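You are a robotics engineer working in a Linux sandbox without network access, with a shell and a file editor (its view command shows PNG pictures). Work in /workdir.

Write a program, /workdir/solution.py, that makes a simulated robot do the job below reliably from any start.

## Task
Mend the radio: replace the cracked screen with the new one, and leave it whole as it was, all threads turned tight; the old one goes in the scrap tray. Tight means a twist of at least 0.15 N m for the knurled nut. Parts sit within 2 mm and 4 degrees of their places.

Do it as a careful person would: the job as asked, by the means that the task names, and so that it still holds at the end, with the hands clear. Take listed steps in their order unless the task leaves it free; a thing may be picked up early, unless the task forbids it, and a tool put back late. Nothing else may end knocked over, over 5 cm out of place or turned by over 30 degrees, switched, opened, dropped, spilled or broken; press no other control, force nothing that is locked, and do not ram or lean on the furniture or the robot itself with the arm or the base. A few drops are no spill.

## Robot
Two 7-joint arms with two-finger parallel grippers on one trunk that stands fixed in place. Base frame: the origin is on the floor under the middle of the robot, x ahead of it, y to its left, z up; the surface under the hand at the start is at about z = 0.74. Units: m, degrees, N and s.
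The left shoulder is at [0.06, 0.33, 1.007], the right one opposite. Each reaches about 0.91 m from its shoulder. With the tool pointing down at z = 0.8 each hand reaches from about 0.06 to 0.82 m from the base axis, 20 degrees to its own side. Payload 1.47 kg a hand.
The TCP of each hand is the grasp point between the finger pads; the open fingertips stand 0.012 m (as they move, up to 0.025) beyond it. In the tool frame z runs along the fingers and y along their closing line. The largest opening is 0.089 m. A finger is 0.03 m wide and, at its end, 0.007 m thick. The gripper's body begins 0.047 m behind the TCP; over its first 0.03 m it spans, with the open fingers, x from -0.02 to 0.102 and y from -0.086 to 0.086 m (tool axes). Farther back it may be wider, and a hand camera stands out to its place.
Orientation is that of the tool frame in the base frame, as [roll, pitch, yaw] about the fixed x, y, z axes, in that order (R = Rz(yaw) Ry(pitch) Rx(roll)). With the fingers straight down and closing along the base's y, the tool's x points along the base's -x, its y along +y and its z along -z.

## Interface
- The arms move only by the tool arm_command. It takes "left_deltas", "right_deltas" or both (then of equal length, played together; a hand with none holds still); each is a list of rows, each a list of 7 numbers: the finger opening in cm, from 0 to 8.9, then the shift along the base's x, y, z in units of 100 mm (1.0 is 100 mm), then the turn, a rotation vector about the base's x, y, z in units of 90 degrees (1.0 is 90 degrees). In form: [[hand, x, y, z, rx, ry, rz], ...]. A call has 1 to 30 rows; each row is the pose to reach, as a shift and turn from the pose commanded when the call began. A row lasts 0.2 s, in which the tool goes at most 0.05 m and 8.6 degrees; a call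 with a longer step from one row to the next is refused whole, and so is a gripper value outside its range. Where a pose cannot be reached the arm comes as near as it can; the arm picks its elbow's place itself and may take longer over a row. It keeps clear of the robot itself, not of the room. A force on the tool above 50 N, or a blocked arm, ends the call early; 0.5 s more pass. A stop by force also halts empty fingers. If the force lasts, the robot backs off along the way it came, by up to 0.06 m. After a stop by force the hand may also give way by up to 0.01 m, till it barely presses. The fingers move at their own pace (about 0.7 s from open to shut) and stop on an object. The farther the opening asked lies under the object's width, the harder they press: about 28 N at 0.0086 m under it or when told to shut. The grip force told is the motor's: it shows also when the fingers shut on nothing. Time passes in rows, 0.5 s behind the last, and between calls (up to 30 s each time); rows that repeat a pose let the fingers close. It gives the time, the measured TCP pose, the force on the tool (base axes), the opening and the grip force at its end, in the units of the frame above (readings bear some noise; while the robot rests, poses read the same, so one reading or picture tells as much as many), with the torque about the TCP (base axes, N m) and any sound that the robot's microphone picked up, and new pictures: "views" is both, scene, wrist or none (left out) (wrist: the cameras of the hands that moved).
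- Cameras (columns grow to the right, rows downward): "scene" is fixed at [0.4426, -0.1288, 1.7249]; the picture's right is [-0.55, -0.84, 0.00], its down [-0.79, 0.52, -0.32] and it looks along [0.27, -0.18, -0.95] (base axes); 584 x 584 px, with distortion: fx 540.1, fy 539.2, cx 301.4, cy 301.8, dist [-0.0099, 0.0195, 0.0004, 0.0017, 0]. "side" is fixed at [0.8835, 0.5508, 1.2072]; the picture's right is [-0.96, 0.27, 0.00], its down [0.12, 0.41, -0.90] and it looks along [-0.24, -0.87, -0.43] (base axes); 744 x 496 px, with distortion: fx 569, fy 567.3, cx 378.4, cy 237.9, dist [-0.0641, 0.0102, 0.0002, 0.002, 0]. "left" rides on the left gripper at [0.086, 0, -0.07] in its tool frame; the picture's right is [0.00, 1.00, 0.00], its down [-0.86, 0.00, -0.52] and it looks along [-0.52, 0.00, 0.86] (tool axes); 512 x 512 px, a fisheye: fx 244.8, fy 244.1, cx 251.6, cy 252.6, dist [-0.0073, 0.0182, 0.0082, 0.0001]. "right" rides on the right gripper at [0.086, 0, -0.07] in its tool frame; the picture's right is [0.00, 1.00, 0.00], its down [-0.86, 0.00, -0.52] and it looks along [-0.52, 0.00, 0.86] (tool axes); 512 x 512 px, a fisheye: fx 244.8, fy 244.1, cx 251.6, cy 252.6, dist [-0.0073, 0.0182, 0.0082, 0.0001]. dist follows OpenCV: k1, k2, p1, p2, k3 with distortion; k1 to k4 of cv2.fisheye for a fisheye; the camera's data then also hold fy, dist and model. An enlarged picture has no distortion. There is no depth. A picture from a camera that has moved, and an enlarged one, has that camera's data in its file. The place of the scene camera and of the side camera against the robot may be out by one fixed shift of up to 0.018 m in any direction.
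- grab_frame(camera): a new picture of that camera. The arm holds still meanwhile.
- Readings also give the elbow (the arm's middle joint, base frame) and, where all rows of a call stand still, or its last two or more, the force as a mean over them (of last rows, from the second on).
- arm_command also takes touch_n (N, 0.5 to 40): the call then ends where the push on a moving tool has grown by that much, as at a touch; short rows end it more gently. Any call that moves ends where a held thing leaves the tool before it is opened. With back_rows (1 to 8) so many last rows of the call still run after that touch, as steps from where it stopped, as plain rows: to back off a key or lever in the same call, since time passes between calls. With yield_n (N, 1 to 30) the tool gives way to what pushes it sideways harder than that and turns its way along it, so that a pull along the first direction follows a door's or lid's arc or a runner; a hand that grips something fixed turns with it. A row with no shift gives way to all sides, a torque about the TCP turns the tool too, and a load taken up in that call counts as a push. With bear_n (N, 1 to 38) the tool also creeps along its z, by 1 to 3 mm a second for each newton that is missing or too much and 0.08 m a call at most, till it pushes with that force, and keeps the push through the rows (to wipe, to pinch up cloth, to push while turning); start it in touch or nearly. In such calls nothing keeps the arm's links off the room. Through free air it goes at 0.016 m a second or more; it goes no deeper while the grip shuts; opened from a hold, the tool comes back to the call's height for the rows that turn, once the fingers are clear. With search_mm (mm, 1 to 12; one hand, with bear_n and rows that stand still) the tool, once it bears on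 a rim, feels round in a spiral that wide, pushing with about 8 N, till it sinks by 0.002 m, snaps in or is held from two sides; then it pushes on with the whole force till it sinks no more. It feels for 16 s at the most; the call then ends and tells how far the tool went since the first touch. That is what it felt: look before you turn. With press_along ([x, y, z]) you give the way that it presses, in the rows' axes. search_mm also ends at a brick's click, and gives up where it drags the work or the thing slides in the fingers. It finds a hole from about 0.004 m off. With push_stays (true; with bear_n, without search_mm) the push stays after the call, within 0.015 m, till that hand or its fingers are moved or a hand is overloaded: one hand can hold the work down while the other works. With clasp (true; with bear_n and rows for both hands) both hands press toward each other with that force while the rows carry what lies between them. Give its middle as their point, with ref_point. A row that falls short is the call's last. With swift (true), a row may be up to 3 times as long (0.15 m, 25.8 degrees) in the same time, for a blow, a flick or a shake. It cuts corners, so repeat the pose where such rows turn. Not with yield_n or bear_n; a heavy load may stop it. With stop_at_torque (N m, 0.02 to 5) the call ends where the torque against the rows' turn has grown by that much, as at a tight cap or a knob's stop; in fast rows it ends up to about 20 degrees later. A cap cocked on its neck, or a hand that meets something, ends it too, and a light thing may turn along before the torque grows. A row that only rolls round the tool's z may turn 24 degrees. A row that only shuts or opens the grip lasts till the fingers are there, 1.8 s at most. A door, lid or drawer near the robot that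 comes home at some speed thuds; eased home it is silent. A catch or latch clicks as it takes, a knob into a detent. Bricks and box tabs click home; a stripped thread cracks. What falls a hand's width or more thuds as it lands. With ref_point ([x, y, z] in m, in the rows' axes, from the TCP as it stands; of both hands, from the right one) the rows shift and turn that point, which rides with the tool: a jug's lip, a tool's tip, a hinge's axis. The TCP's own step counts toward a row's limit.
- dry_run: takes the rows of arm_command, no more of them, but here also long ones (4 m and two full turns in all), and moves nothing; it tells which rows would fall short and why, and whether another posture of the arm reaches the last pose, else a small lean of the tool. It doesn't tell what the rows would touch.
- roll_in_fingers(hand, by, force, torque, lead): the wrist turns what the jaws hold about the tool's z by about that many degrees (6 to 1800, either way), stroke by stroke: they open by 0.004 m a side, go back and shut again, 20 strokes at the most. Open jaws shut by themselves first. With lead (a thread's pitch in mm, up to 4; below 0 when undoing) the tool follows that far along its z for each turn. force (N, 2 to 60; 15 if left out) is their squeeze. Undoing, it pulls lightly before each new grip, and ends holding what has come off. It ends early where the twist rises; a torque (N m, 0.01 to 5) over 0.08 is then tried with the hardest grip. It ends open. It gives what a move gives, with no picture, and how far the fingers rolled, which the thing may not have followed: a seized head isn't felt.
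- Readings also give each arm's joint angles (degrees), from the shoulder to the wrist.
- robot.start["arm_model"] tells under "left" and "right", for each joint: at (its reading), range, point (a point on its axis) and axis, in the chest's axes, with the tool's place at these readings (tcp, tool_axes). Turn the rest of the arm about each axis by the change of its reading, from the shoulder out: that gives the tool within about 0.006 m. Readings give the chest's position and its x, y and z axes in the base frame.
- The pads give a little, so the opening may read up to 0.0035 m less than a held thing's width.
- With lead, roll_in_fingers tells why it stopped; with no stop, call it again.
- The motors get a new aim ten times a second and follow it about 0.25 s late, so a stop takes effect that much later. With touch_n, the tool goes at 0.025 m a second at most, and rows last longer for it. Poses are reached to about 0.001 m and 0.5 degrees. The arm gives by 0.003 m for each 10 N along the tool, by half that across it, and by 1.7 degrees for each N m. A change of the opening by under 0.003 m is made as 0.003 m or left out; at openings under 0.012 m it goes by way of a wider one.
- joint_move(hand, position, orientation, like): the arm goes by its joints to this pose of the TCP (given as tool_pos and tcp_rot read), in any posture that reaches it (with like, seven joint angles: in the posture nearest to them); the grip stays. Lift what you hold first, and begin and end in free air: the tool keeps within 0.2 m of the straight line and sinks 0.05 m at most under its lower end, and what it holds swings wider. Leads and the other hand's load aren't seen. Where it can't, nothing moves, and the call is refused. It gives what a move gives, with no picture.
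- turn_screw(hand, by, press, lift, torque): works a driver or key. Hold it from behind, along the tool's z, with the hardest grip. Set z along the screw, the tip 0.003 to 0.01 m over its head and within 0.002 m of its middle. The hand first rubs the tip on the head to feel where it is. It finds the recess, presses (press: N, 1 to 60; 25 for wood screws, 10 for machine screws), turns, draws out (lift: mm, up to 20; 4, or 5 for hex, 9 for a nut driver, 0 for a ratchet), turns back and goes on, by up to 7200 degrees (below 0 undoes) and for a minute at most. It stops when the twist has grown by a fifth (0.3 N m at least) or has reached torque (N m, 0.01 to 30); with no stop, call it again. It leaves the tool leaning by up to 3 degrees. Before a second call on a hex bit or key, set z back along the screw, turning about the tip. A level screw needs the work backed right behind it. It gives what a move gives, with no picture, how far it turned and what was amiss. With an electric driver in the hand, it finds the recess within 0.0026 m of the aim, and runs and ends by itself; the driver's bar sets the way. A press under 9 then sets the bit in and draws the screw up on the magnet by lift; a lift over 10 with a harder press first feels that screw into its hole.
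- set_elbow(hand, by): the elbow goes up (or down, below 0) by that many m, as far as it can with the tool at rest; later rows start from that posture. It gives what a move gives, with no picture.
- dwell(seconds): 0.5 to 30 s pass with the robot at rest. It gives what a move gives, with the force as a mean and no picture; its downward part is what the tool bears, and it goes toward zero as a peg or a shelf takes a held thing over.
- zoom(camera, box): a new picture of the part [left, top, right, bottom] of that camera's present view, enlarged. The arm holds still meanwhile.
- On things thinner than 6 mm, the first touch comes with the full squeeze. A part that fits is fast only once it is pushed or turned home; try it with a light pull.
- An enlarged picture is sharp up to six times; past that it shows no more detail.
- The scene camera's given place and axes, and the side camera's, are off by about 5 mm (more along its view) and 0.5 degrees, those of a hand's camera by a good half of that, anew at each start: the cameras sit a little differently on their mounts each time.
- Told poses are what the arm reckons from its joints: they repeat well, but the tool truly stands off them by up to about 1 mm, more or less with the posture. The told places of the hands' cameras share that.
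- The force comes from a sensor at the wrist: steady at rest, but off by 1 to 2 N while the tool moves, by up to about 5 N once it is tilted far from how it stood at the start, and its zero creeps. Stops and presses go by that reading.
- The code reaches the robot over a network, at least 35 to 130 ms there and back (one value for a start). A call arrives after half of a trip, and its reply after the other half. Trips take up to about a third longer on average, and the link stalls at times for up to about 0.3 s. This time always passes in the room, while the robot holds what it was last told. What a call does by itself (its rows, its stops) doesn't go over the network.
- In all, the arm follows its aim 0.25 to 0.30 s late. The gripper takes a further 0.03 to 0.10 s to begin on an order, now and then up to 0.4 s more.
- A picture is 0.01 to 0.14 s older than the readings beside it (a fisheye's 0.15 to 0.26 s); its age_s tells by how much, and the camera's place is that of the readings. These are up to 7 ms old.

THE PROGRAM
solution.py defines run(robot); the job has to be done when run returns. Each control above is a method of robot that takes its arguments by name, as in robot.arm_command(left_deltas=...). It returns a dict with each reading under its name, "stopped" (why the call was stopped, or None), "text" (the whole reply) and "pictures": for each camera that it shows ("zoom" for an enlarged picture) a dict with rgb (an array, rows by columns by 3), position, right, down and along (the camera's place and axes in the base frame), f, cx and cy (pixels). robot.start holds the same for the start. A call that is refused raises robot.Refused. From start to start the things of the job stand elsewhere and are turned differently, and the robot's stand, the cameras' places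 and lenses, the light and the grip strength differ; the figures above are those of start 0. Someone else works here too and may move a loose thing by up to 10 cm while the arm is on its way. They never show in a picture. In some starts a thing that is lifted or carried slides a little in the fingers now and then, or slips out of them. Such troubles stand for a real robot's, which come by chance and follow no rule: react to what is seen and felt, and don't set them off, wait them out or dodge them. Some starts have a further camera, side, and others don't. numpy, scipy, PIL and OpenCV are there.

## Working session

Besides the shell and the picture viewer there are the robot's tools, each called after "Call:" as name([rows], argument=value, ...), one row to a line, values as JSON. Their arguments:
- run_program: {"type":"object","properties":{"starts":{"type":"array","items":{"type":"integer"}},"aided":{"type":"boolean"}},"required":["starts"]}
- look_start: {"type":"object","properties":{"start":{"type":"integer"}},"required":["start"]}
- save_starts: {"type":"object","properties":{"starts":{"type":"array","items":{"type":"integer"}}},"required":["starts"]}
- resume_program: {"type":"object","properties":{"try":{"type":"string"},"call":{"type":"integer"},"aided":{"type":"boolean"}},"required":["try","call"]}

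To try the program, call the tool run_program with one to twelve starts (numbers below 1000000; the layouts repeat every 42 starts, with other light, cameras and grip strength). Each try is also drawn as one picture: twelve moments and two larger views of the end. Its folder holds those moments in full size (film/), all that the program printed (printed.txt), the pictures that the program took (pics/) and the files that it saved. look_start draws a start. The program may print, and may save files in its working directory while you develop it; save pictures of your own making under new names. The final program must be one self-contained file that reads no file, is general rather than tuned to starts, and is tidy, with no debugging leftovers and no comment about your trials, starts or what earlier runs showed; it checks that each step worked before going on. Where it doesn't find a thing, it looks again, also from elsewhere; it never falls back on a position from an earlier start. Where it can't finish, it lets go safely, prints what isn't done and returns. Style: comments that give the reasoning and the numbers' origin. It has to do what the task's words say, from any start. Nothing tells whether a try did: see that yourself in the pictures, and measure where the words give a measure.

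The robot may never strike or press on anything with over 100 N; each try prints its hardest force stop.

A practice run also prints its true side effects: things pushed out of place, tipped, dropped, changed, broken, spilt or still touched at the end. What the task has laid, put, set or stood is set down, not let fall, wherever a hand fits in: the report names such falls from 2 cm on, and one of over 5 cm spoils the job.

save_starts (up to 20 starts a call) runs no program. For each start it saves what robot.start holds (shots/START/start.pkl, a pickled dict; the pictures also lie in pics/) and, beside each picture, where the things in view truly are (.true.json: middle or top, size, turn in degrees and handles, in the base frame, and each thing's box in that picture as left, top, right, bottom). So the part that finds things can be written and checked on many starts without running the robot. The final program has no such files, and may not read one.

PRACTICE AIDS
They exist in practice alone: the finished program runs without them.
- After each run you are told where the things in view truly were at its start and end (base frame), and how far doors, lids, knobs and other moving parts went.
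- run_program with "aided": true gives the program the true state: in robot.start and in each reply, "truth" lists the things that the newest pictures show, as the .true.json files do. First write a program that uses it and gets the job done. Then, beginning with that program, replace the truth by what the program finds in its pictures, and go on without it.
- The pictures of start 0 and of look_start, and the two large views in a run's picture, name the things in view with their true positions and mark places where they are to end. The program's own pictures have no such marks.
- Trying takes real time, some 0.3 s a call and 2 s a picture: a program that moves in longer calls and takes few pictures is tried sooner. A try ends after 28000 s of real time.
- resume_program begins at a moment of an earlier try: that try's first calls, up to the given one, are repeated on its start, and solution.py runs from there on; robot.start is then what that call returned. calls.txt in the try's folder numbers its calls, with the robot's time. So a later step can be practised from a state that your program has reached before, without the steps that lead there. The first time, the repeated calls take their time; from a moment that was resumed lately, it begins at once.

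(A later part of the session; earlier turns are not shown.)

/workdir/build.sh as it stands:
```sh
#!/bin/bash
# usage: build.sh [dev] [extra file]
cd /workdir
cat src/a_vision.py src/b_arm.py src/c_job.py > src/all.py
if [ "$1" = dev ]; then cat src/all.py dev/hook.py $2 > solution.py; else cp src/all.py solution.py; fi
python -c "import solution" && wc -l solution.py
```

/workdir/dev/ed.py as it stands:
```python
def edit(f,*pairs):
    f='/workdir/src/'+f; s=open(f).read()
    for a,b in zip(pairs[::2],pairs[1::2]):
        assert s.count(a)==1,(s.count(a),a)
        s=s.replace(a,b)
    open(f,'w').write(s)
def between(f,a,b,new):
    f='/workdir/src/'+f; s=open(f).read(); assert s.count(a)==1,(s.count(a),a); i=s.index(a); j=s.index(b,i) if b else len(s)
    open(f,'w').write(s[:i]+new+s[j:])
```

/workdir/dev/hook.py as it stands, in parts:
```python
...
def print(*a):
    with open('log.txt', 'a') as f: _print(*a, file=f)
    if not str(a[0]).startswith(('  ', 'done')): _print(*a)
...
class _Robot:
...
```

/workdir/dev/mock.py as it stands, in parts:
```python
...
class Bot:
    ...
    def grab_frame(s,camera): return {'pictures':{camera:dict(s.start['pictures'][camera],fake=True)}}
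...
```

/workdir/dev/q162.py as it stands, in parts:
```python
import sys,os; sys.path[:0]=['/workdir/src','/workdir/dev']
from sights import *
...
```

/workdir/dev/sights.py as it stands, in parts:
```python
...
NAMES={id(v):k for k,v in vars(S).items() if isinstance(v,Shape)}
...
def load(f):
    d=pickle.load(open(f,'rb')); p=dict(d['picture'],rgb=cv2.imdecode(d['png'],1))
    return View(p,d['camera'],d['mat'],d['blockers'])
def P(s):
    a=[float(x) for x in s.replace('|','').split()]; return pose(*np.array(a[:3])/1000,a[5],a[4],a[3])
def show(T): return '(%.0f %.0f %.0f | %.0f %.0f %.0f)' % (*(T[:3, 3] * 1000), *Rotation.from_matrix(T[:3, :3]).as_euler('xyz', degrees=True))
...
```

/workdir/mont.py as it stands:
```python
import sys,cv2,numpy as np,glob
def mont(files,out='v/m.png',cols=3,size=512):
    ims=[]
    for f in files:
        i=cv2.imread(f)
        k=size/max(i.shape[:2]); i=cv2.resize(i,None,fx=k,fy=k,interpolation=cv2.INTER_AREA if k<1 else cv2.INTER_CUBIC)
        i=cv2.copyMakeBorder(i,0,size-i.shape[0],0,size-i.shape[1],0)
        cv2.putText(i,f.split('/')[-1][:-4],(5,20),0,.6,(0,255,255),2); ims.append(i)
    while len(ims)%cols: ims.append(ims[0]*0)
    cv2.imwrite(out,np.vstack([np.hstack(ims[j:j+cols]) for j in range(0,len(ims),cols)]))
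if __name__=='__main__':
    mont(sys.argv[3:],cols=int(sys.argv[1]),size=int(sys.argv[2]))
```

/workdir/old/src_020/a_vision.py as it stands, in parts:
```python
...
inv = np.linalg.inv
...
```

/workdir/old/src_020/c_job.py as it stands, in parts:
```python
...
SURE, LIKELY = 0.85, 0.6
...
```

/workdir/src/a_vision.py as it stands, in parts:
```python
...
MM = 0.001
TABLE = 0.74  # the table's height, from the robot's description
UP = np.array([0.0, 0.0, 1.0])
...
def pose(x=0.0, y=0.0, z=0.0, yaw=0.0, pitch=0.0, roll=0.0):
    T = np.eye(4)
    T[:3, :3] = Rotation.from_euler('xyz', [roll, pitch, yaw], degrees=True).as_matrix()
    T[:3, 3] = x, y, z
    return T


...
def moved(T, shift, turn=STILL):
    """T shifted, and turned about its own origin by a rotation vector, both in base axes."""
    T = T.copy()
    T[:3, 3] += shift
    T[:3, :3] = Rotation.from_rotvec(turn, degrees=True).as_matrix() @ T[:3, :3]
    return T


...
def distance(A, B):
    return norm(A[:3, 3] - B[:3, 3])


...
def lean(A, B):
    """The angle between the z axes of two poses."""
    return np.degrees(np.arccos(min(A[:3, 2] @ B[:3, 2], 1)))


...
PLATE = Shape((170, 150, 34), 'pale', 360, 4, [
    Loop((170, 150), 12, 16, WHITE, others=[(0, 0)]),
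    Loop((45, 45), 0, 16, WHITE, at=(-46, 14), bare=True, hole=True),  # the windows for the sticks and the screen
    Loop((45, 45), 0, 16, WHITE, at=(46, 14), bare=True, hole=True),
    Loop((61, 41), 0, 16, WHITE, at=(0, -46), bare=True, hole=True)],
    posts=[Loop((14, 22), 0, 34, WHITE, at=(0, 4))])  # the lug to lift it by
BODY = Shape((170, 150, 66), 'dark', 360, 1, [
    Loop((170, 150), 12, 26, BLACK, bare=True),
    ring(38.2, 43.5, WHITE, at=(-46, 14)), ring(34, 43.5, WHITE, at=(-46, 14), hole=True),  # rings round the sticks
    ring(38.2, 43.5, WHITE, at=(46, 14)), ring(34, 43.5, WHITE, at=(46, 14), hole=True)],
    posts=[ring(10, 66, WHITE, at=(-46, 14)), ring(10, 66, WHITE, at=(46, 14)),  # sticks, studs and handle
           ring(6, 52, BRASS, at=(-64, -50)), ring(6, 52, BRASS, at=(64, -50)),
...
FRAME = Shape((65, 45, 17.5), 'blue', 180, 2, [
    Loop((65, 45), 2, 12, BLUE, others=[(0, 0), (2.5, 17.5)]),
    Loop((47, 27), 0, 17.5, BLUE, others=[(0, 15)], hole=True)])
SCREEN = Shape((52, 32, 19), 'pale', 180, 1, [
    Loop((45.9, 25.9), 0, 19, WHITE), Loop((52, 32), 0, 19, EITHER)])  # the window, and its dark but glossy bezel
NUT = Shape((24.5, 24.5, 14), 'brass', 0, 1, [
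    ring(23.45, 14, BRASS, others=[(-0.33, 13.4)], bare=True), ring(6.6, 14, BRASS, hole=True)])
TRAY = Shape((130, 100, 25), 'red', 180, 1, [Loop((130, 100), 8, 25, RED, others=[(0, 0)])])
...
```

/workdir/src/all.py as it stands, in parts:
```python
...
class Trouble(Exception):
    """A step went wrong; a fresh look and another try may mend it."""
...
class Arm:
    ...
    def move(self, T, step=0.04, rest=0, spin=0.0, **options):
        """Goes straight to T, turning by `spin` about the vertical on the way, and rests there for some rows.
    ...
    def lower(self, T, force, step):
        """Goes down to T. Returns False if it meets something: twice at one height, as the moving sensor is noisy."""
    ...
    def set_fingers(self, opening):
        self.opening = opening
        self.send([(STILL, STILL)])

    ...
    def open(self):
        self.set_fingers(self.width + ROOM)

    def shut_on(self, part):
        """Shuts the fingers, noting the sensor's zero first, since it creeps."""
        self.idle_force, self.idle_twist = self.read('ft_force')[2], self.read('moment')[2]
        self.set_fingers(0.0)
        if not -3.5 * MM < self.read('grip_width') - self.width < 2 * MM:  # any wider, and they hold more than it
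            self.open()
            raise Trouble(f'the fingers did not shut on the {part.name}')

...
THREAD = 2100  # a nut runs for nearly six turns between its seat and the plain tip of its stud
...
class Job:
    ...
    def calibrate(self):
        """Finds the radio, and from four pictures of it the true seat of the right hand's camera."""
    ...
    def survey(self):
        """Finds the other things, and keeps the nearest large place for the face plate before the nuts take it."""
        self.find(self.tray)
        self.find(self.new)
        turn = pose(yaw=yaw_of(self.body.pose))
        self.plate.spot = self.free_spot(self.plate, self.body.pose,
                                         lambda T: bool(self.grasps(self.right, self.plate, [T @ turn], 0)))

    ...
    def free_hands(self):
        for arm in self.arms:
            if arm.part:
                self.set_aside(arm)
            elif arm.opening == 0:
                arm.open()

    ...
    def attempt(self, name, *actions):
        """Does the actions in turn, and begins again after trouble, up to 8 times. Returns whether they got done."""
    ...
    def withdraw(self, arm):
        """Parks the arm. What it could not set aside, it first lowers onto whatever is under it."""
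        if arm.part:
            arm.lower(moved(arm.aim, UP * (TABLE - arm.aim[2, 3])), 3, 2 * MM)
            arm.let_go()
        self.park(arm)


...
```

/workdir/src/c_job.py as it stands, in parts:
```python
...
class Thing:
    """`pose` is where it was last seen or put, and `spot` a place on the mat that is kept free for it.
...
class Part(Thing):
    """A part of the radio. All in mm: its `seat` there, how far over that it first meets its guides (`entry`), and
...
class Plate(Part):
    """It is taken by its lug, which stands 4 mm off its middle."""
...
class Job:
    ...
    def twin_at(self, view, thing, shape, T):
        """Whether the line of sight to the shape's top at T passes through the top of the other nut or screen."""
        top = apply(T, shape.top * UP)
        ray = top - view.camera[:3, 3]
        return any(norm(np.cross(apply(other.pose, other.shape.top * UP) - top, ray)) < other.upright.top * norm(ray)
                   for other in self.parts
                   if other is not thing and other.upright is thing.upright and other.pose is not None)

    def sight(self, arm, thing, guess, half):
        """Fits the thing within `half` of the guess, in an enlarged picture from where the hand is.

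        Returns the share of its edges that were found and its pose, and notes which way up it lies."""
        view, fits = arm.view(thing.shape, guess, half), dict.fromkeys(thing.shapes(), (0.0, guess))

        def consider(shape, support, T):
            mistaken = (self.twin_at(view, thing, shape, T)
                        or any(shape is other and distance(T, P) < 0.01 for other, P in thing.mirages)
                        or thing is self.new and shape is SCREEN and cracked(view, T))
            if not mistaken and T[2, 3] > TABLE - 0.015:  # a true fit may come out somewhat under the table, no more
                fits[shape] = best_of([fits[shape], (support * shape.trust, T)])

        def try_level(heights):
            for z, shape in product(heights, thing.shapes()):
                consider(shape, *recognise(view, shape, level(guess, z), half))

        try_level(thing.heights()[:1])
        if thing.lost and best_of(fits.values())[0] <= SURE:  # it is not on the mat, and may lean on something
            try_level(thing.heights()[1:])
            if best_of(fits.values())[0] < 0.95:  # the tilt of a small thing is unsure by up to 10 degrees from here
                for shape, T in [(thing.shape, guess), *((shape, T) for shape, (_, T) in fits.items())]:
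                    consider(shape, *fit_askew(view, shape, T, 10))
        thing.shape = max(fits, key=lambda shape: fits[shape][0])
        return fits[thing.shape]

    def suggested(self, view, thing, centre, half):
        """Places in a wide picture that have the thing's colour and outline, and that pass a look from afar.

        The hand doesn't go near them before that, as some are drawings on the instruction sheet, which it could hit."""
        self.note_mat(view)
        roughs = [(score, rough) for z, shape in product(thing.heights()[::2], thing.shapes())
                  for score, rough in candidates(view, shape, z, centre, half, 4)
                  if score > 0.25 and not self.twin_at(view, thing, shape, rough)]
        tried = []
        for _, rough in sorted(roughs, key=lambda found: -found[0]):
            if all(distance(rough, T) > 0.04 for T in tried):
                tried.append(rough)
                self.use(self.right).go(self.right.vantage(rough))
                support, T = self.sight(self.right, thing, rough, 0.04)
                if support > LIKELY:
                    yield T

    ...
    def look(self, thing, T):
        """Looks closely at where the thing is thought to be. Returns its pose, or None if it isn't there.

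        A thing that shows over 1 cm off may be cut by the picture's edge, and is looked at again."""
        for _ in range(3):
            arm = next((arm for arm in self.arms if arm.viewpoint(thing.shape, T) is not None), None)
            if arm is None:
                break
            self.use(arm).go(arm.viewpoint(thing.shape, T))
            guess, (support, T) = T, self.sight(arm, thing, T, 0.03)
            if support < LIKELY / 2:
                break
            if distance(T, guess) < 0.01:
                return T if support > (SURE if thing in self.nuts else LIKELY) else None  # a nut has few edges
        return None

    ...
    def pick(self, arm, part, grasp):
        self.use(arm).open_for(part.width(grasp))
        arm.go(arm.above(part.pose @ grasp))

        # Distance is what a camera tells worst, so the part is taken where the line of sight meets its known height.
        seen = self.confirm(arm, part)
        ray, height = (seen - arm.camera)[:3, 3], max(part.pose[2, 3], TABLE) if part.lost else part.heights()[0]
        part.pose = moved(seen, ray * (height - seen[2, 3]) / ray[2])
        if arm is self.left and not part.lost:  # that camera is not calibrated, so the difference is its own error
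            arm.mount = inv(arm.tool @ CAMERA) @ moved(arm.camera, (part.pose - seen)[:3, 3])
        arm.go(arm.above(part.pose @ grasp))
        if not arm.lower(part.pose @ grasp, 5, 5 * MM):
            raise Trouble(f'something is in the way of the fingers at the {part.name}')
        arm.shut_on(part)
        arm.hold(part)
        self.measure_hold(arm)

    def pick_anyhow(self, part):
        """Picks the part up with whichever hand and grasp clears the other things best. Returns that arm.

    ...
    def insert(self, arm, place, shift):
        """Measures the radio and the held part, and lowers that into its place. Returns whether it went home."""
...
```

```bash
cd /workdir && python mont.py 4 380 runs/046_start180/f0{134,136,140,243,245,255,303,305}.jpg; awk '/#126 /{f=1} f' runs/046_start180/log.txt | grep " r move\| l move" | cut -c1-170 | awk '{print $1,$2,$3,$4}' >/dev/null; awk '/#126 /{f=1} f' runs/046_start180/log.txt | grep " [rl] move" | sed 's/.*#\([0-9]*\)\] \([rl]\).*-> \(\[[^]]*\]\) \(\[[^]]*\]\) F \(\[[^]]*\]\).*/\1 \2 \3 \4 \5/' | awk '{printf "%s | ", $0} NR%2==0{print ""}'
```

```text
130 r [313.9 -47.3 843.6] [179.8, -0.1, 173.5] [-0.1, 0.3, 0.3] | 131 r [ 366.6 -105.3  921.6] [-179.7, 0.0, 36.2] [0.3, 0.2, -0.1] | 
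133 r [286.8 -77.  877.7] [180.0, 0.3, 47.9] [0.0, 0.1, 0.2] | 135 r [286.8 -67.6 874.3] [180.0, 0.3, 49.2] [0.4, 0.1, 0.2] | 
137 r [313.7 -47.2 969.5] [-180.0, 0.1, 48.4] [-0.1, 0.3, 0.1] | 139 r [310.  -37.6 969.5] [-180.0, 0.1, 49.4] [0.1, -0.3, 0.0] | 
141 r [285.2 -68.2 867.5] [-180.0, 0.1, 49.4] [0.2, 0.1, 0.2] | 143 r [ 330.  -450.3 1049.9] [-179.8, -0.2, 13.4] [0.2, 0.1, -0.1] | 
145 r [322.5 -29.5 970.3] [-179.7, 0.0, 48.7] [0.2, 0.0, -0.3] | 147 r [288.5 -65.  883.4] [179.9, 0.3, 49.2] [0.4, -0.2, 0.0] | 
149 r [286.4 -70.5 870.2] [179.9, 0.3, 49.2] [0.4, 0.3, 0.2] | 151 r [559.3 -98.  970.1] [179.9, -56.4, 25.0] [0.2, 0.2, 0.1] | 
152 r [ 499.8 -300.   969.5] [-179.9, 0.0, -0.2] [0.5, 0.3, 0.3] | 154 r [559.1 -98.4 969.4] [-179.9, -56.3, 25.0] [0.4, 0.5, -0.3] | 
156 r [781.5  27.3 868.5] [-179.9, -30.3, 26.1] [-2.1, -0.4, 2.3] | 157 r [781.8  27.  867.3] [-179.9, -30.1, 26.5] [-2.5, -0.5, 3.8] | 
159 r [746.1   8.1 841.7] [179.9, -19.8, 26.5] [0.4, 0.0, 0.1] | 160 r [746.2   8.  843.8] [-179.6, -19.9, 25.9] [0.2, 0.2, -0.3] | 
162 r [766.7  17.3 844. ] [-179.9, -24.8, 26.0] [-0.3, 0.2, 0.3] | 164 r [316.6 -33.7 969.9] [179.9, 0.0, 49.3] [0.4, 0.0, -0.1] | 
166 r [288.9 -64.4 882.9] [179.9, 0.0, 49.3] [-0.1, 0.2, 0.3] | 168 r [ 576.5 -142.3  969.5] [180.0, -44.8, 20.2] [0.6, 0.3, -0.3] | 
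170 r [ 575.  -136.8  970.1] [-179.6, -41.2, 20.1] [0.5, 0.2, 0.0] | 172 r [ 601.  -431.4  970.3] [-179.8, -23.7, -10.5] [0.1, 0.3, 0.2] | 
174 r [ 494.  -550.   969.7] [-179.9, -0.1, -32.0] [0.3, 0.0, -0.5] | 176 r [ 578.  -143.6  970. ] [179.9, -29.6, 19.6] [0.2, 0.2, 0.0] | 
178 r [547.9 -76.  970.3] [179.9, -60.1, 27.4] [0.2, 0.0, 0.0] | 180 r [550.3 -80.4 970.4] [-179.9, -57.6, 26.8] [0.2, 0.5, -0.3] | 
182 r [797.3  24.7 860.8] [179.8, -35.0, 25.7] [-2.2, -0.1, 2.2] | 183 r [799.1  24.9 858.5] [179.7, -35.1, 25.8] [-1.5, 0.0, 2.8] | 
185 r [780.4   5.1 841.4] [-179.5, -25.0, 24.6] [0.2, 0.1, -0.4] | 186 r [781.4   6.7 844.2] [180.0, -24.9, 25.3] [0.6, -0.3, -0.1] | 
188 r [785.5  14.6 866.3] [180.0, -24.9, 25.3] [0.1, 0.2, -0.2] | 190 r [558.1 -95.9 969.7] [179.8, -53.3, 25.6] [0.0, 0.1, -0.3] | 
192 r [ 573.4 -132.5  970.5] [179.6, -45.7, 21.2] [0.8, 0.1, -0.2] | 194 r [ 560.2 -100.   970.3] [179.7, -49.0, 25.1] [0.4, 0.3, -0.1] | 
196 r [ 573.5 -133.5  969.7] [179.8, -41.8, 20.9] [0.3, 0.5, -0.3] | 198 r [467.7  39.  969.9] [-179.9, -53.8, 42.3] [0.3, 0.1, -0.2] | 
200 r [ 563.6 -108.3  969.6] [179.9, -58.6, 23.8] [0.4, 0.1, -0.2] | 202 r [823.2  40.3 853.8] [179.8, -40.3, 25.9] [-0.8, 0.4, 1.4] | 
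204 r [806.   15.6 867.3] [-179.7, -29.9, 24.7] [0.0, 0.1, -0.2] | 206 r [428.1  78.9 970.3] [179.9, -22.6, 48.2] [0.2, -0.1, -0.3] | 
208 r [ 450.3 -449.8  970.1] [179.9, 0.2, -17.0] [0.4, -0.1, 0.0] | 210 r [ 537.4 -549.8  969.9] [179.9, -30.8, -29.8] [0.5, -0.1, 0.2] | 
212 r [ 558.9 -550.2  969.8] [179.9, -26.0, -25.0] [0.0, 0.1, 0.0] | 214 r [ 587.  -486.6  969.6] [-180.0, -18.0, -16.6] [0.2, 0.0, -0.1] | 
216 r [ 576.7 -517.3  970.3] [180.0, -19.9, -19.7] [0.0, -0.2, 0.2] | 218 r [ 449.8 -100.3  969.6] [-180.0, 0.2, 30.6] [0.2, -0.3, -0.2] | 
220 r [320.1 -34.2 969.6] [-179.9, 0.2, 48.4] [0.2, -0.3, 0.0] | 222 r [290.4 -64.9 879.8] [-179.9, 0.0, 48.9] [0.3, -0.2, -0.2] | 
224 r [281.8 -30.2 970.3] [180.0, 0.1, 53.7] [0.2, -0.1, 0.1] | 226 r [288.7 -65.8 880.4] [180.0, 0.1, 49.2] [0.2, -0.3, 0.0] | 
228 r [367.1 126.6 969.5] [179.8, -33.0, 56.2] [0.5, 0.3, -0.3] | 230 r [ 365.8 -105.3  922.3] [-180.0, -0.5, 36.2] [0.0, -0.1, -0.4] | 
232 r [286.6 -76.4 876. ] [-180.0, 0.1, 48.1] [0.1, -0.1, 0.3] | 234 r [287.3 -66.7 874.8] [180.0, 0.1, 49.1] [0.5, -0.5, 0.1] | 
236 r [313.1 -46.8 970.1] [-179.9, 0.1, 48.2] [-0.1, 0.1, -0.2] | 238 r [310.8 -37.9 970. ] [-179.9, 0.1, 49.2] [0.1, -0.4, -0.2] | 
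240 r [285.6 -73.  867.7] [179.8, 0.0, 48.6] [0.4, -0.1, 0.2] | 242 r [288.  -68.6 876.6] [179.8, 0.0, 49.1] [0.2, -0.3, -0.1] | 
244 r [314.6 -48.2 844.2] [179.1, -27.5, 96.1] [0.0, -0.6, -0.5] | 246 r [316.5 -49.  844.1] [179.1, -27.5, 94.1] [0.3, -0.4, -0.6] | 
247 r [316.8 -49.1 810.2] [179.2, -27.5, 93.6] [0.6, -1.4, 0.9] | 248 r [316.6 -49.3 810.1] [179.2, -27.5, 93.6] [0.5, -1.1, 0.9] | 
249 r [316.3 -48.9 843.8] [179.1, -27.4, 93.6] [0.2, -0.3, -0.3] | 250 r [ 365.8 -105.3  922.3] [-180.0, -0.2, 36.2] [0.3, -0.1, -0.2] | 
252 r [290.  -69.2 875.8] [179.9, -0.1, 48.3] [0.3, -0.1, 0.0] | 254 r [316.3 -54.7 844.2] [-175.8, -22.9, 92.6] [0.0, -0.3, -0.3] | 
256 r [316.5 -55.8 844.3] [-175.8, -22.9, 91.3] [0.1, -0.2, -0.2] | 257 r [316.2 -55.7 811.4] [-176.0, -22.9, 91.4] [-0.1, -0.4, 0.0] | 
258 r [316.4 -55.6 810.9] [-176.1, -22.9, 91.4] [-0.5, -1.3, 2.1] | 259 r [315.7 -56.  843.2] [-176.0, -22.9, 91.3] [0.2, -0.7, -0.4] | 
260 r [ 366.2 -105.3  921.7] [179.8, -0.1, 36.4] [0.3, -0.4, 0.0] | 262 r [287.2 -70.3 875.7] [179.8, 0.0, 48.8] [0.1, -0.5, 0.1] | 
264 r [316.2 -58.7 844.1] [-175.3, -34.2, 92.1] [0.3, -0.4, -0.7] | 266 r [317.1 -57.6 844.3] [-175.3, -34.2, 90.8] [0.0, -0.6, -0.5] | 
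267 r [318.2 -57.1 811.6] [-175.4, -34.1, 90.8] [-0.1, -1.3, 0.4] | 268 r [318.2 -57.3 811.5] [-175.6, -34.3, 90.8] [-0.3, -1.3, 1.4] | 
269 r [317.2 -57.5 843.3] [-175.7, -33.8, 90.9] [0.4, -0.3, -0.4] | 270 r [ 366.2 -105.   921.9] [-180.0, -0.2, 36.1] [0.0, -0.7, 0.0] | 
272 r [288.2 -67.6 875.8] [180.0, 0.0, 49.2] [0.3, 0.0, -0.2] | 274 r [313.8 -37.6 969.5] [180.0, 0.1, 49.2] [-0.1, -0.4, -0.1] | 
276 r [310.2 -38.2 970.7] [180.0, 0.1, 49.2] [0.4, -0.2, 0.3] | 278 r [291.5 -65.1 882.2] [-180.0, 0.2, 48.7] [0.0, -0.4, 0.1] | 
280 r [ 271.6 -180.8  969.7] [179.8, 0.2, 35.1] [0.0, -0.4, 0.2] | 282 r [ 330.5 -449.7 1049.7] [179.8, 0.0, -20.2] [0.3, -0.5, -0.2] | 
284 r [323.7 -29.2 970.4] [179.9, 0.1, 48.6] [0.3, -0.3, -0.1] | 286 r [288.9 -64.6 884.5] [179.9, 0.0, 49.0] [0.0, -0.3, 0.0] | 
288 r [ 561.8 -104.5  969.6] [-179.6, -59.9, 24.1] [0.0, -0.1, -0.2] | 290 r [837.3  35.6 847. ] [179.6, -50.2, 25.4] [-2.1, -0.5, 2.9] | 
291 r [835.5  36.1 842.4] [-179.5, -50.1, 25.1] [-1.4, 0.1, 2.5] | 293 r [824.3  14.3 841.5] [180.0, -39.7, 24.3] [-1.4, 0.5, 0.2] | 
294 r [825.7  12.  844. ] [179.8, -40.2, 24.4] [-0.2, -0.3, -0.1] | 296 r [817.8  35.7 844. ] [180.0, -39.8, 25.9] [-0.2, -0.4, -0.2] | 
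298 r [ 563.7 -108.8  970. ] [-179.2, -62.1, 23.0] [0.1, 0.1, -0.1] | 300 r [834.   29.3 844.2] [-180.0, -60.2, 25.0] [-0.5, 0.2, 1.0] | 
302 r [840.9  25.5 844.2] [179.8, -45.1, 24.7] [-1.3, 0.7, 0.9] | 304 r [812.1  18.4 902.1] [-179.8, -35.2, 24.7] [-0.1, -0.5, -0.3] | 
306 r [ 330.  -449.8 1050.1] [179.9, 0.1, -37.3] [0.4, -0.5, 0.0] | 
```

View /workdir/v/m.png

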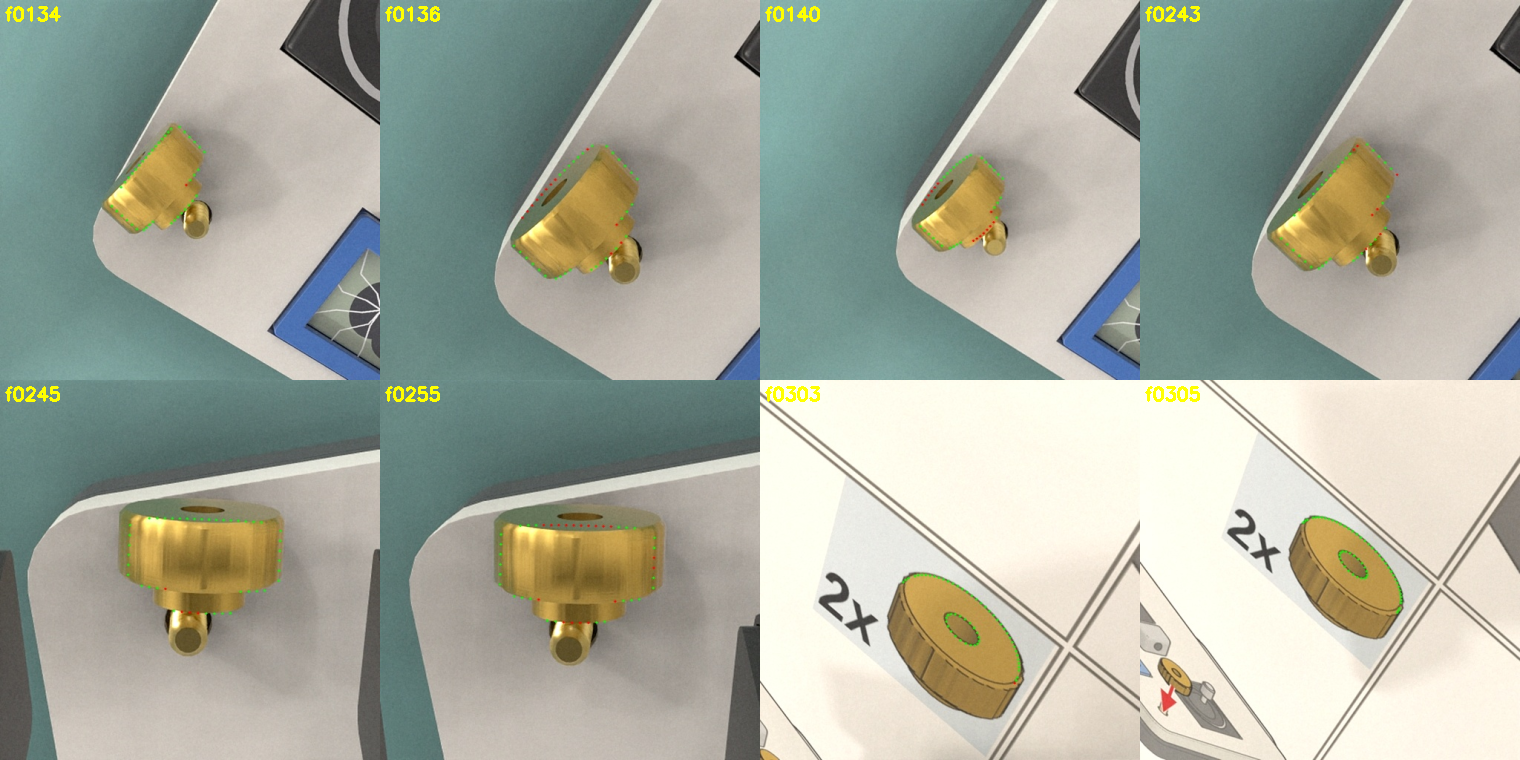

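```bash
cd /workdir && cat > dev/q163.py <<'EOF'
import re,glob,sys,collections
import numpy as np
for f in sorted(glob.glob('runs/03[2-9]*/log.txt')+glob.glob('runs/04*/log.txt')):
    run=f.split('/')[1]
    best=collections.OrderedDict()
    for l in open(f):
        m=re.search(r'(recog|askew) (NUT\w*) (\S+) \(([^)]*)\) d \(([^)]*)\) q (\S+) pic (\d+)',l)
        if m:
            n=int(m[7]); e=best.setdefault(n,dict(q=-1,who=''))
            if 'look' in m[3] or 'suggested' in m[3]: e['who']=m[3]
            if float(m[6])>e['q']: e.update(q=float(m[6]),shape=m[2],pose=m[4])
    for n,e in best.items():
        if .6<e['q']<=.8 and 'suggested' not in e['who']: print(run,n,e)
EOF
python dev/q163.py | cut -c1-170
```

```text
033_start142 89 {'q': 0.8, 'who': 'sight<look', 'shape': 'NUT_edge', 'pose': '531.3 -118.9 756.8 | -18.1 1.2 93.9'}
035_start155 363 {'q': 0.8, 'who': '', 'shape': 'NUT', 'pose': '512.6 21.6 818.2 | 0.0 0.0 34.9'}
035_start156 101 {'q': 0.75, 'who': 'sight<look', 'shape': 'NUT_edge', 'pose': '670.5 -236.1 742.3 | 0.0 0.0 -44.6'}
046_start180 136 {'q': 0.73, 'who': 'sight<look', 'shape': 'NUT_edge', 'pose': '312.9 -40.2 769.0 | 0.0 0.0 -84.5'}
046_start180 142 {'q': 0.68, 'who': 'sight<look', 'shape': 'NUT_edge', 'pose': '311.6 -40.5 765.5 | -1.7 2.4 -83.4'}
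046_start180 148 {'q': 0.75, 'who': 'sight<look', 'shape': 'NUT_edge', 'pose': '312.7 -40.3 768.0 | 0.0 0.0 -84.7'}
046_start180 150 {'q': 0.66, 'who': 'sight<look', 'shape': 'NUT_edge', 'pose': '313.6 -39.1 771.4 | 0.0 0.0 -85.5'}
046_start180 158 {'q': 0.67, 'who': 'sight<look', 'shape': 'NUT_flip', 'pose': '814.9 42.2 740.0 | 0.0 0.0 178.5'}
046_start180 163 {'q': 0.66, 'who': 'sight<look', 'shape': 'NUT_edge', 'pose': '823.8 41.0 794.8 | 0.0 0.0 177.2'}
046_start180 167 {'q': 0.7, 'who': 'sight<look', 'shape': 'NUT_edge', 'pose': '314.6 -34.1 781.7 | 0.0 0.0 -87.5'}
046_start180 184 {'q': 0.77, 'who': 'sight<look', 'shape': 'NUT_edge', 'pose': '848.9 37.5 765.7 | 0.0 0.0 160.2'}
046_start180 187 {'q': 0.7, 'who': 'sight<look', 'shape': 'NUT_edge', 'pose': '852.3 46.4 789.1 | -19.0 19.7 154.5'}
046_start180 189 {'q': 0.68, 'who': 'sight<look', 'shape': 'NUT_edge', 'pose': '850.7 52.5 776.7 | -12.1 18.8 172.7'}
046_start180 203 {'q': 0.73, 'who': 'sight<look', 'shape': 'NUT_edge', 'pose': '878.5 49.6 797.0 | 0.0 0.0 171.7'}
046_start180 205 {'q': 0.66, 'who': 'sight<look', 'shape': 'NUT_edge', 'pose': '874.7 50.1 794.1 | -0.7 -4.2 157.5'}
046_start180 223 {'q': 0.7, 'who': 'sight<look', 'shape': 'NUT_edge', 'pose': '317.3 -34.0 780.1 | 15.0 3.4 -90.4'}
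046_start180 227 {'q': 0.77, 'who': 'sight<look', 'shape': 'NUT_edge', 'pose': '314.6 -34.3 781.8 | 0.0 0.0 -87.8'}
046_start180 235 {'q': 0.7, 'who': 'sight<look', 'shape': 'NUT_edge', 'pose': '313.1 -39.9 769.4 | 0.0 0.0 -84.4'}
046_start180 273 {'q': 0.68, 'who': 'sight<look', 'shape': 'NUT_edge', 'pose': '313.2 -37.0 769.7 | 0.0 0.0 -84.1'}
046_start180 279 {'q': 0.7, 'who': 'sight<look', 'shape': 'NUT_edge', 'pose': '318.7 -33.9 782.7 | 20.1 0.1 -87.3'}
046_start180 287 {'q': 0.7, 'who': 'sight<look', 'shape': 'NUT_edge', 'pose': '314.8 -34.3 781.6 | 0.0 0.0 -88.0'}
046_start180 292 {'q': 0.65, 'who': 'sight<look', 'shape': 'NUT_edge', 'pose': '911.6 51.9 781.6 | 0.0 0.0 146.3'}
046_start180 297 {'q': 0.66, 'who': 'sight<look', 'shape': 'NUT_edge', 'pose': '928.3 47.0 774.4 | -19.3 -15.7 -15.2'}
046_start180 301 {'q': 0.77, 'who': 'sight<look', 'shape': 'NUT_edge', 'pose': '925.4 64.3 795.7 | 0.0 0.0 -3.0'}
```

```bash
cd /workdir && cat > /tmp/e4.py <<'EOF'
import sys; sys.path.insert(0,'/workdir/dev')
from ed import edit
edit('c_job.py',
'''    def sight(self, arm, thing, guess, half):
''',
'''    def can_lie(self, thing, T):
        """Whether T is on the table, or on or against another thing. That rules out the drawings on the sheet.

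        A true fit from afar may be off by up to 15 mm in height and 15 degrees in tilt."""
        height = T[2, 3] - TABLE
        propped = not thing.lost or any(norm((other.pose - T)[:2, 3]) < other.shape.radius + thing.upright.radius
                                        for other in self.things if other is not thing and other.pose is not None)
        return height > -0.015 and (propped or height < 0.015 and lean(T, np.eye(4)) < 15)

    def sight(self, arm, thing, guess, half):
''',
'''            if not mistaken and T[2, 3] > TABLE - 0.015:  # a true fit may come out somewhat under the table, no more
''',
'''            if self.can_lie(thing, T) and not mistaken:
''',
'''                  if score > 0.25 and not self.twin_at(view, thing, shape, rough)]
''',
'''                  if score > 0.25 and self.can_lie(thing, rough) and not self.twin_at(view, thing, shape, rough)]
''',
'''                return T if support > (SURE if thing in self.nuts else LIKELY) else None  # a nut has few edges
''',
'''                return T if support > LIKELY + 0.1 * (thing in self.nuts) else None  # a nut has few edges
''',
'''        if not arm.lower(part.pose @ grasp, 5, 5 * MM):
            raise Trouble(f'something is in the way of the fingers at the {part.name}')
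        arm.shut_on(part)
''',
'''        if not arm.lower(part.pose @ grasp, 5, 5 * MM):
            short = (arm.tool - part.pose @ grasp)[2, 3]
            if not part.lost or short > 12 * MM:
                raise Trouble(f'something is in the way of the fingers at the {part.name}')
            part.pose = moved(part.pose, UP * (short + 2 * MM))  # they met what it fell on: it lies that much higher
            arm.move(part.pose @ grasp)
        arm.shut_on(part)
''')
EOF
python /tmp/e4.py && ./build.sh && cat > dev/q164.py <<'EOF'
# replays every sight of a lost part under the present rules, with the other things where the run believed them
import sys,os; sys.path[:0]=['/workdir/src','/workdir/dev']
from sights import *
from multiprocessing import Pool
def one(run):
    out=[]
    pics={}
    for l in open(f'runs/{run}/log.txt'):
        m=re.search(r'(recog|askew) (\w+) (\S+) \(([^)]*)\) d \(([^)]*)\) q (\S+) pic (\d+)',l)
        if m and re.match('try_level|sight',m[3]): pics.setdefault(int(m[7]),[]).append(m)
    states=sorted((int(f[-8:-4]),f) for f in glob.glob(f'runs/{run}/state*.pkl'))
    for n,ms in pics.items():
        if len(ms)<2: continue
        base=ms[0][2].split('_')[0]
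        st=[f for k,f in states if k<n]
        if not st: continue
        st=pickle.load(open(st[-1],'rb'))
        job=Job.__new__(Job)
        job.body,job.tray=Thing('radio',BODY),Thing('tray',TRAY)
        job.nuts=[Part('n',NUT,(x,-50,42),5,4) for x in (-64,64)]
        job.plate=Plate('p',PLATE,(0,0,26),13,20); job.frame=Part('f',FRAME,(0,-46,26),14,3)
        job.old=Part('s',SCREEN,(0,-46,21),5,8); job.new=Part('s',SCREEN,(0,-46,21),5,8)
        job.parts=[job.plate,job.frame,job.old,job.new,*job.nuts]; job.things=[job.body,job.tray,*job.parts]
        for t,d in zip(job.things,st['things']): vars(t).update(d)
        name=st['name']
        t={'PLATE':job.plate,'FRAME':job.frame,'SCREEN':job.old if 'cracked' in name else job.new,'NUT':job.nuts['right' in name]}[base]
        t.lost=True; t.fitted=False
        v=load(f'runs/{run}/v{n:04d}.pkl')
        class A:
            def view(s,*a): return v
        g=P(ms[0][4])@inv(P(ms[0][5]))
        res=[]
        for rule in (lambda th,T: T[2,3]>TABLE-.015, partial(Job.can_lie,job)):
            job.can_lie=rule; t.shape=t.upright
            q,T=job.sight(A(),t,g,0.03); res.append((q,T,NAMES[id(t.shape)]))
        (q0,T0,s0),(q1,T1,s1)=res
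        if max(q0,q1)>.6 and (s0!=s1 or distance(T0,T1)>.003 or abs(q0-q1)>.03):
            out.append(f'{run} {n} {ms[-1][3]} old {s0} {show(T0)} {q0:.2f} new {s1} {show(T1)} {q1:.2f}')
    return out
if __name__=='__main__':
    cv2.setNumThreads(1)
    runs=[f.split('/')[1] for f in sorted(glob.glob('runs/04[56]*/log.txt')+glob.glob('runs/035*/log.txt')) if '147' not in f]
    with Pool(os.cpu_count()) as p:
        for o in p.imap(one,runs):
            for l in o: print(l,flush=True)
EOF
nproc; OMP_NUM_THREADS=1 timeout 570 python dev/q164.py | cut -c1-200
```

```text
1433 solution.py
2
046_start180 155 sight<suggested old NUT_edge (853 63 796 | -13 7 178) 0.84 new NUT (835 27 736 | 0 0 -36) 0.42
046_start180 158 sight<look old NUT_flip (814 42 766 | 0 0 178) 0.69 new NUT_flip (815 42 740 | 0 0 178) 0.67
046_start180 161 sight<look old NUT_flip (845 55 743 | 23 23 -179) 0.60 new NUT_edge (837 57 753 | 0 0 96) 0.57
046_start180 163 sight<look old NUT_edge (824 41 795 | 0 0 178) 0.66 new NUT_edge (827 53 740 | 0 0 107) 0.48
046_start180 181 sight<suggested old NUT_edge (871 64 799 | -17 10 177) 0.82 new NUT (828 98 740 | 0 0 -60) 0.32
046_start180 184 sight<look old NUT_edge (849 38 766 | 0 0 160) 0.77 new NUT_edge (852 39 741 | -0 -4 161) 0.74
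046_start180 187 sight<look old NUT_edge (850 46 799 | -19 17 158) 0.68 new NUT_edge (856 68 749 | 0 0 -76) 0.59
046_start180 189 sight<look old NUT_edge (844 39 783 | 0 0 162) 0.61 new NUT_edge (851 47 741 | 0 0 168) 0.50
046_start180 201 sight<suggested old NUT (903 79 796 | 20 2 0) 0.89 new NUT (876 41 740 | 0 0 0) 0.39
046_start180 203 sight<look old NUT_edge (878 50 797 | 0 0 172) 0.73 new NUT_edge (894 59 740 | 0 0 85) 0.59
046_start180 205 sight<look old NUT_edge (877 53 797 | -17 4 -24) 0.70 new NUT_edge (891 71 740 | 0 0 -83) 0.57
046_start180 289 sight<suggested old NUT_edge (931 81 796 | -8 10 174) 0.84 new NUT (911 52 738 | 0 0 -54) 0.35
046_start180 292 sight<look old NUT_edge (912 52 781 | 0 0 147) 0.68 new NUT_edge (935 54 735 | 0 0 144) 0.58
046_start180 297 sight<look old NUT_edge (929 53 777 | -19 -20 -18) 0.65 new NUT_edge (947 60 739 | 0 0 -10) 0.52
046_start180 299 sight<suggested old NUT (985 101 781 | 19 15 -49) 0.88 new NUT (932 56 740 | 0 0 -54) 0.33
046_start180 301 sight<look old NUT_edge (925 64 796 | 0 0 -3) 0.77 new NUT (970 88 740 | 0 0 -55) 0.50
046_start180 303 sight<look old NUT (889 54 838 | 26 39 7) 0.98 new NUT_edge (925 59 737 | 0 0 2) 0.64
046_start180 305 sight<look old NUT_edge (909 56 796 | 0 0 -28) 0.70 new NUT_edge (928 67 734 | 0 0 -33) 0.52
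```

```bash
cd /workdir && cat > dev/r180.py <<'EOF'

def run(robot):
    start = dict(robot.start); start['pictures'] = {}
    for c in ('scene', 'right', 'left'):
        start['pictures'][c] = robot.grab_frame(camera=c)['pictures'][c]
    R = _Robot(robot); R.start = start
    job = Job(R)
    job.right.set_fingers(0.0415)
    job.plate.pose = pose(.378, -.097, TABLE + .026, -75)
    job.calibrate(); job.survey()
    n = job.nuts[0]
    n.fitted, n.lost, n.turned, n.pose = False, True, THREAD, pose(.3132, -.0468, .8055, 173)
    steps = list(job.steps())[2:3]
    try:
        while steps and job.attempt(steps[0][0], job.recover, steps[0][1]):
            print(f'done: {steps.pop(0)[0]}')
    except Exception: print(_tb.format_exc())
    job.free_hands()
    for arm in job.arms: job.withdraw(arm)
    print('LEFT', [s[0] for s in steps])
EOF
./build.sh dev dev/r180.py
```

```text
1542 solution.py
```

Call:
resume_program(try="046_start180", call=128, aided=true)

```text
start 180: the program crashed; ended at 444 s after 124 calls; force stops 0; side effects: rr nut0 is still touched; picture: runs/047_start180/film.png
truly, at the start (base frame, m): radio body middle [0.398, -0.092, 0.773], turned -76.0 degrees; new screen middle [0.424, 0.072, 0.749], turned -177.0 degrees; screen frame middle [0.334, -0.108, 0.775], turned -76.0 degrees; face plate middle [0.378, -0.097, 0.783], turned -76.0 degrees; knurled nut middle [0.314, -0.047, 0.789], turned -76.0 degrees; knurled nut middle [0.346, -0.171, 0.789], turned -76.0 degrees; cracked screen middle [0.334, -0.108, 0.77], turned -76.0 degrees; scrap top [0.618, 0.022, 0.744], turned -98.0 degrees; scrap tray middle [0.618, 0.022, 0.752], turned -98.0 degrees; leaflet middle [0.822, -0.086, 0.873], turned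 -98.0 degrees
truly, at the end (base frame, m): radio body middle [0.398, -0.098, 0.773], turned -73.0 degrees; new screen middle [0.424, 0.072, 0.749], turned -177.0 degrees; screen frame middle [0.335, -0.117, 0.775], turned -73.0 degrees; face plate middle [0.379, -0.103, 0.783], turned -73.0 degrees; knurled nut middle [0.373, 0.123, 0.858], turned -9.0 degrees; knurled nut middle [0.35, -0.179, 0.789], turned -73.0 degrees; cracked screen middle [0.335, -0.116, 0.77], turned -73.0 degrees; scrap top [0.618, 0.022, 0.744], turned -98.0 degrees; scrap tray middle [0.618, 0.022, 0.752], turned -98.0 degrees
unscrew the left nut: the right arm did not get where it was sent
unscrew the left nut: the right arm did not get where it was sent
unscrew the left nut: the right arm did not get where it was sent
unscrew the left nut: the right arm did not get where it was sent
unscrew the left nut: the right arm did not get where it was sent
unscrew the left nut: the right arm did not get where it was sent
unscrew the left nut: the right arm did not get where it was sent
unscrew the left nut: the right arm did not get where it was sent
Traceback (most recent call last):
  File "solution.py", line 1540, in run
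    job.free_hands()
    ~~~~~~~~~~~~~~^^
  File "solution.py", line 1184, in free_hands
    self.set_aside(arm)
    ~~~~~~~~~~~~~~^^^^^
  File "solution.py", line 1118, in set_aside
    self.set_down(arm, self.free_spot(part, near, lambda T: arm.serves(grasp, T @ turn)) @ turn)
    ~~~~~~~~~~~~~^^^^^^^^^^^^^^^^^^^^^^^^^^^^^^^^^^^^^^^^^^^^^^^^^^^^^^^^^^^^^^^^^^^^^^^^^^^^^^^
  File "solution.py", line 1101, in set_down
    arm.go(arm.above(T @ inv(arm.held)))
    ~~~~~~^^^^^^^^^^^^^^^^^^^^^^^^^^^^^^
  File "solution.py", line 634, in go
    raise Trouble(f'the {self.side} arm did not get where it was sent')
<run_path>.Trouble: the right arm did not get where it was sent
```

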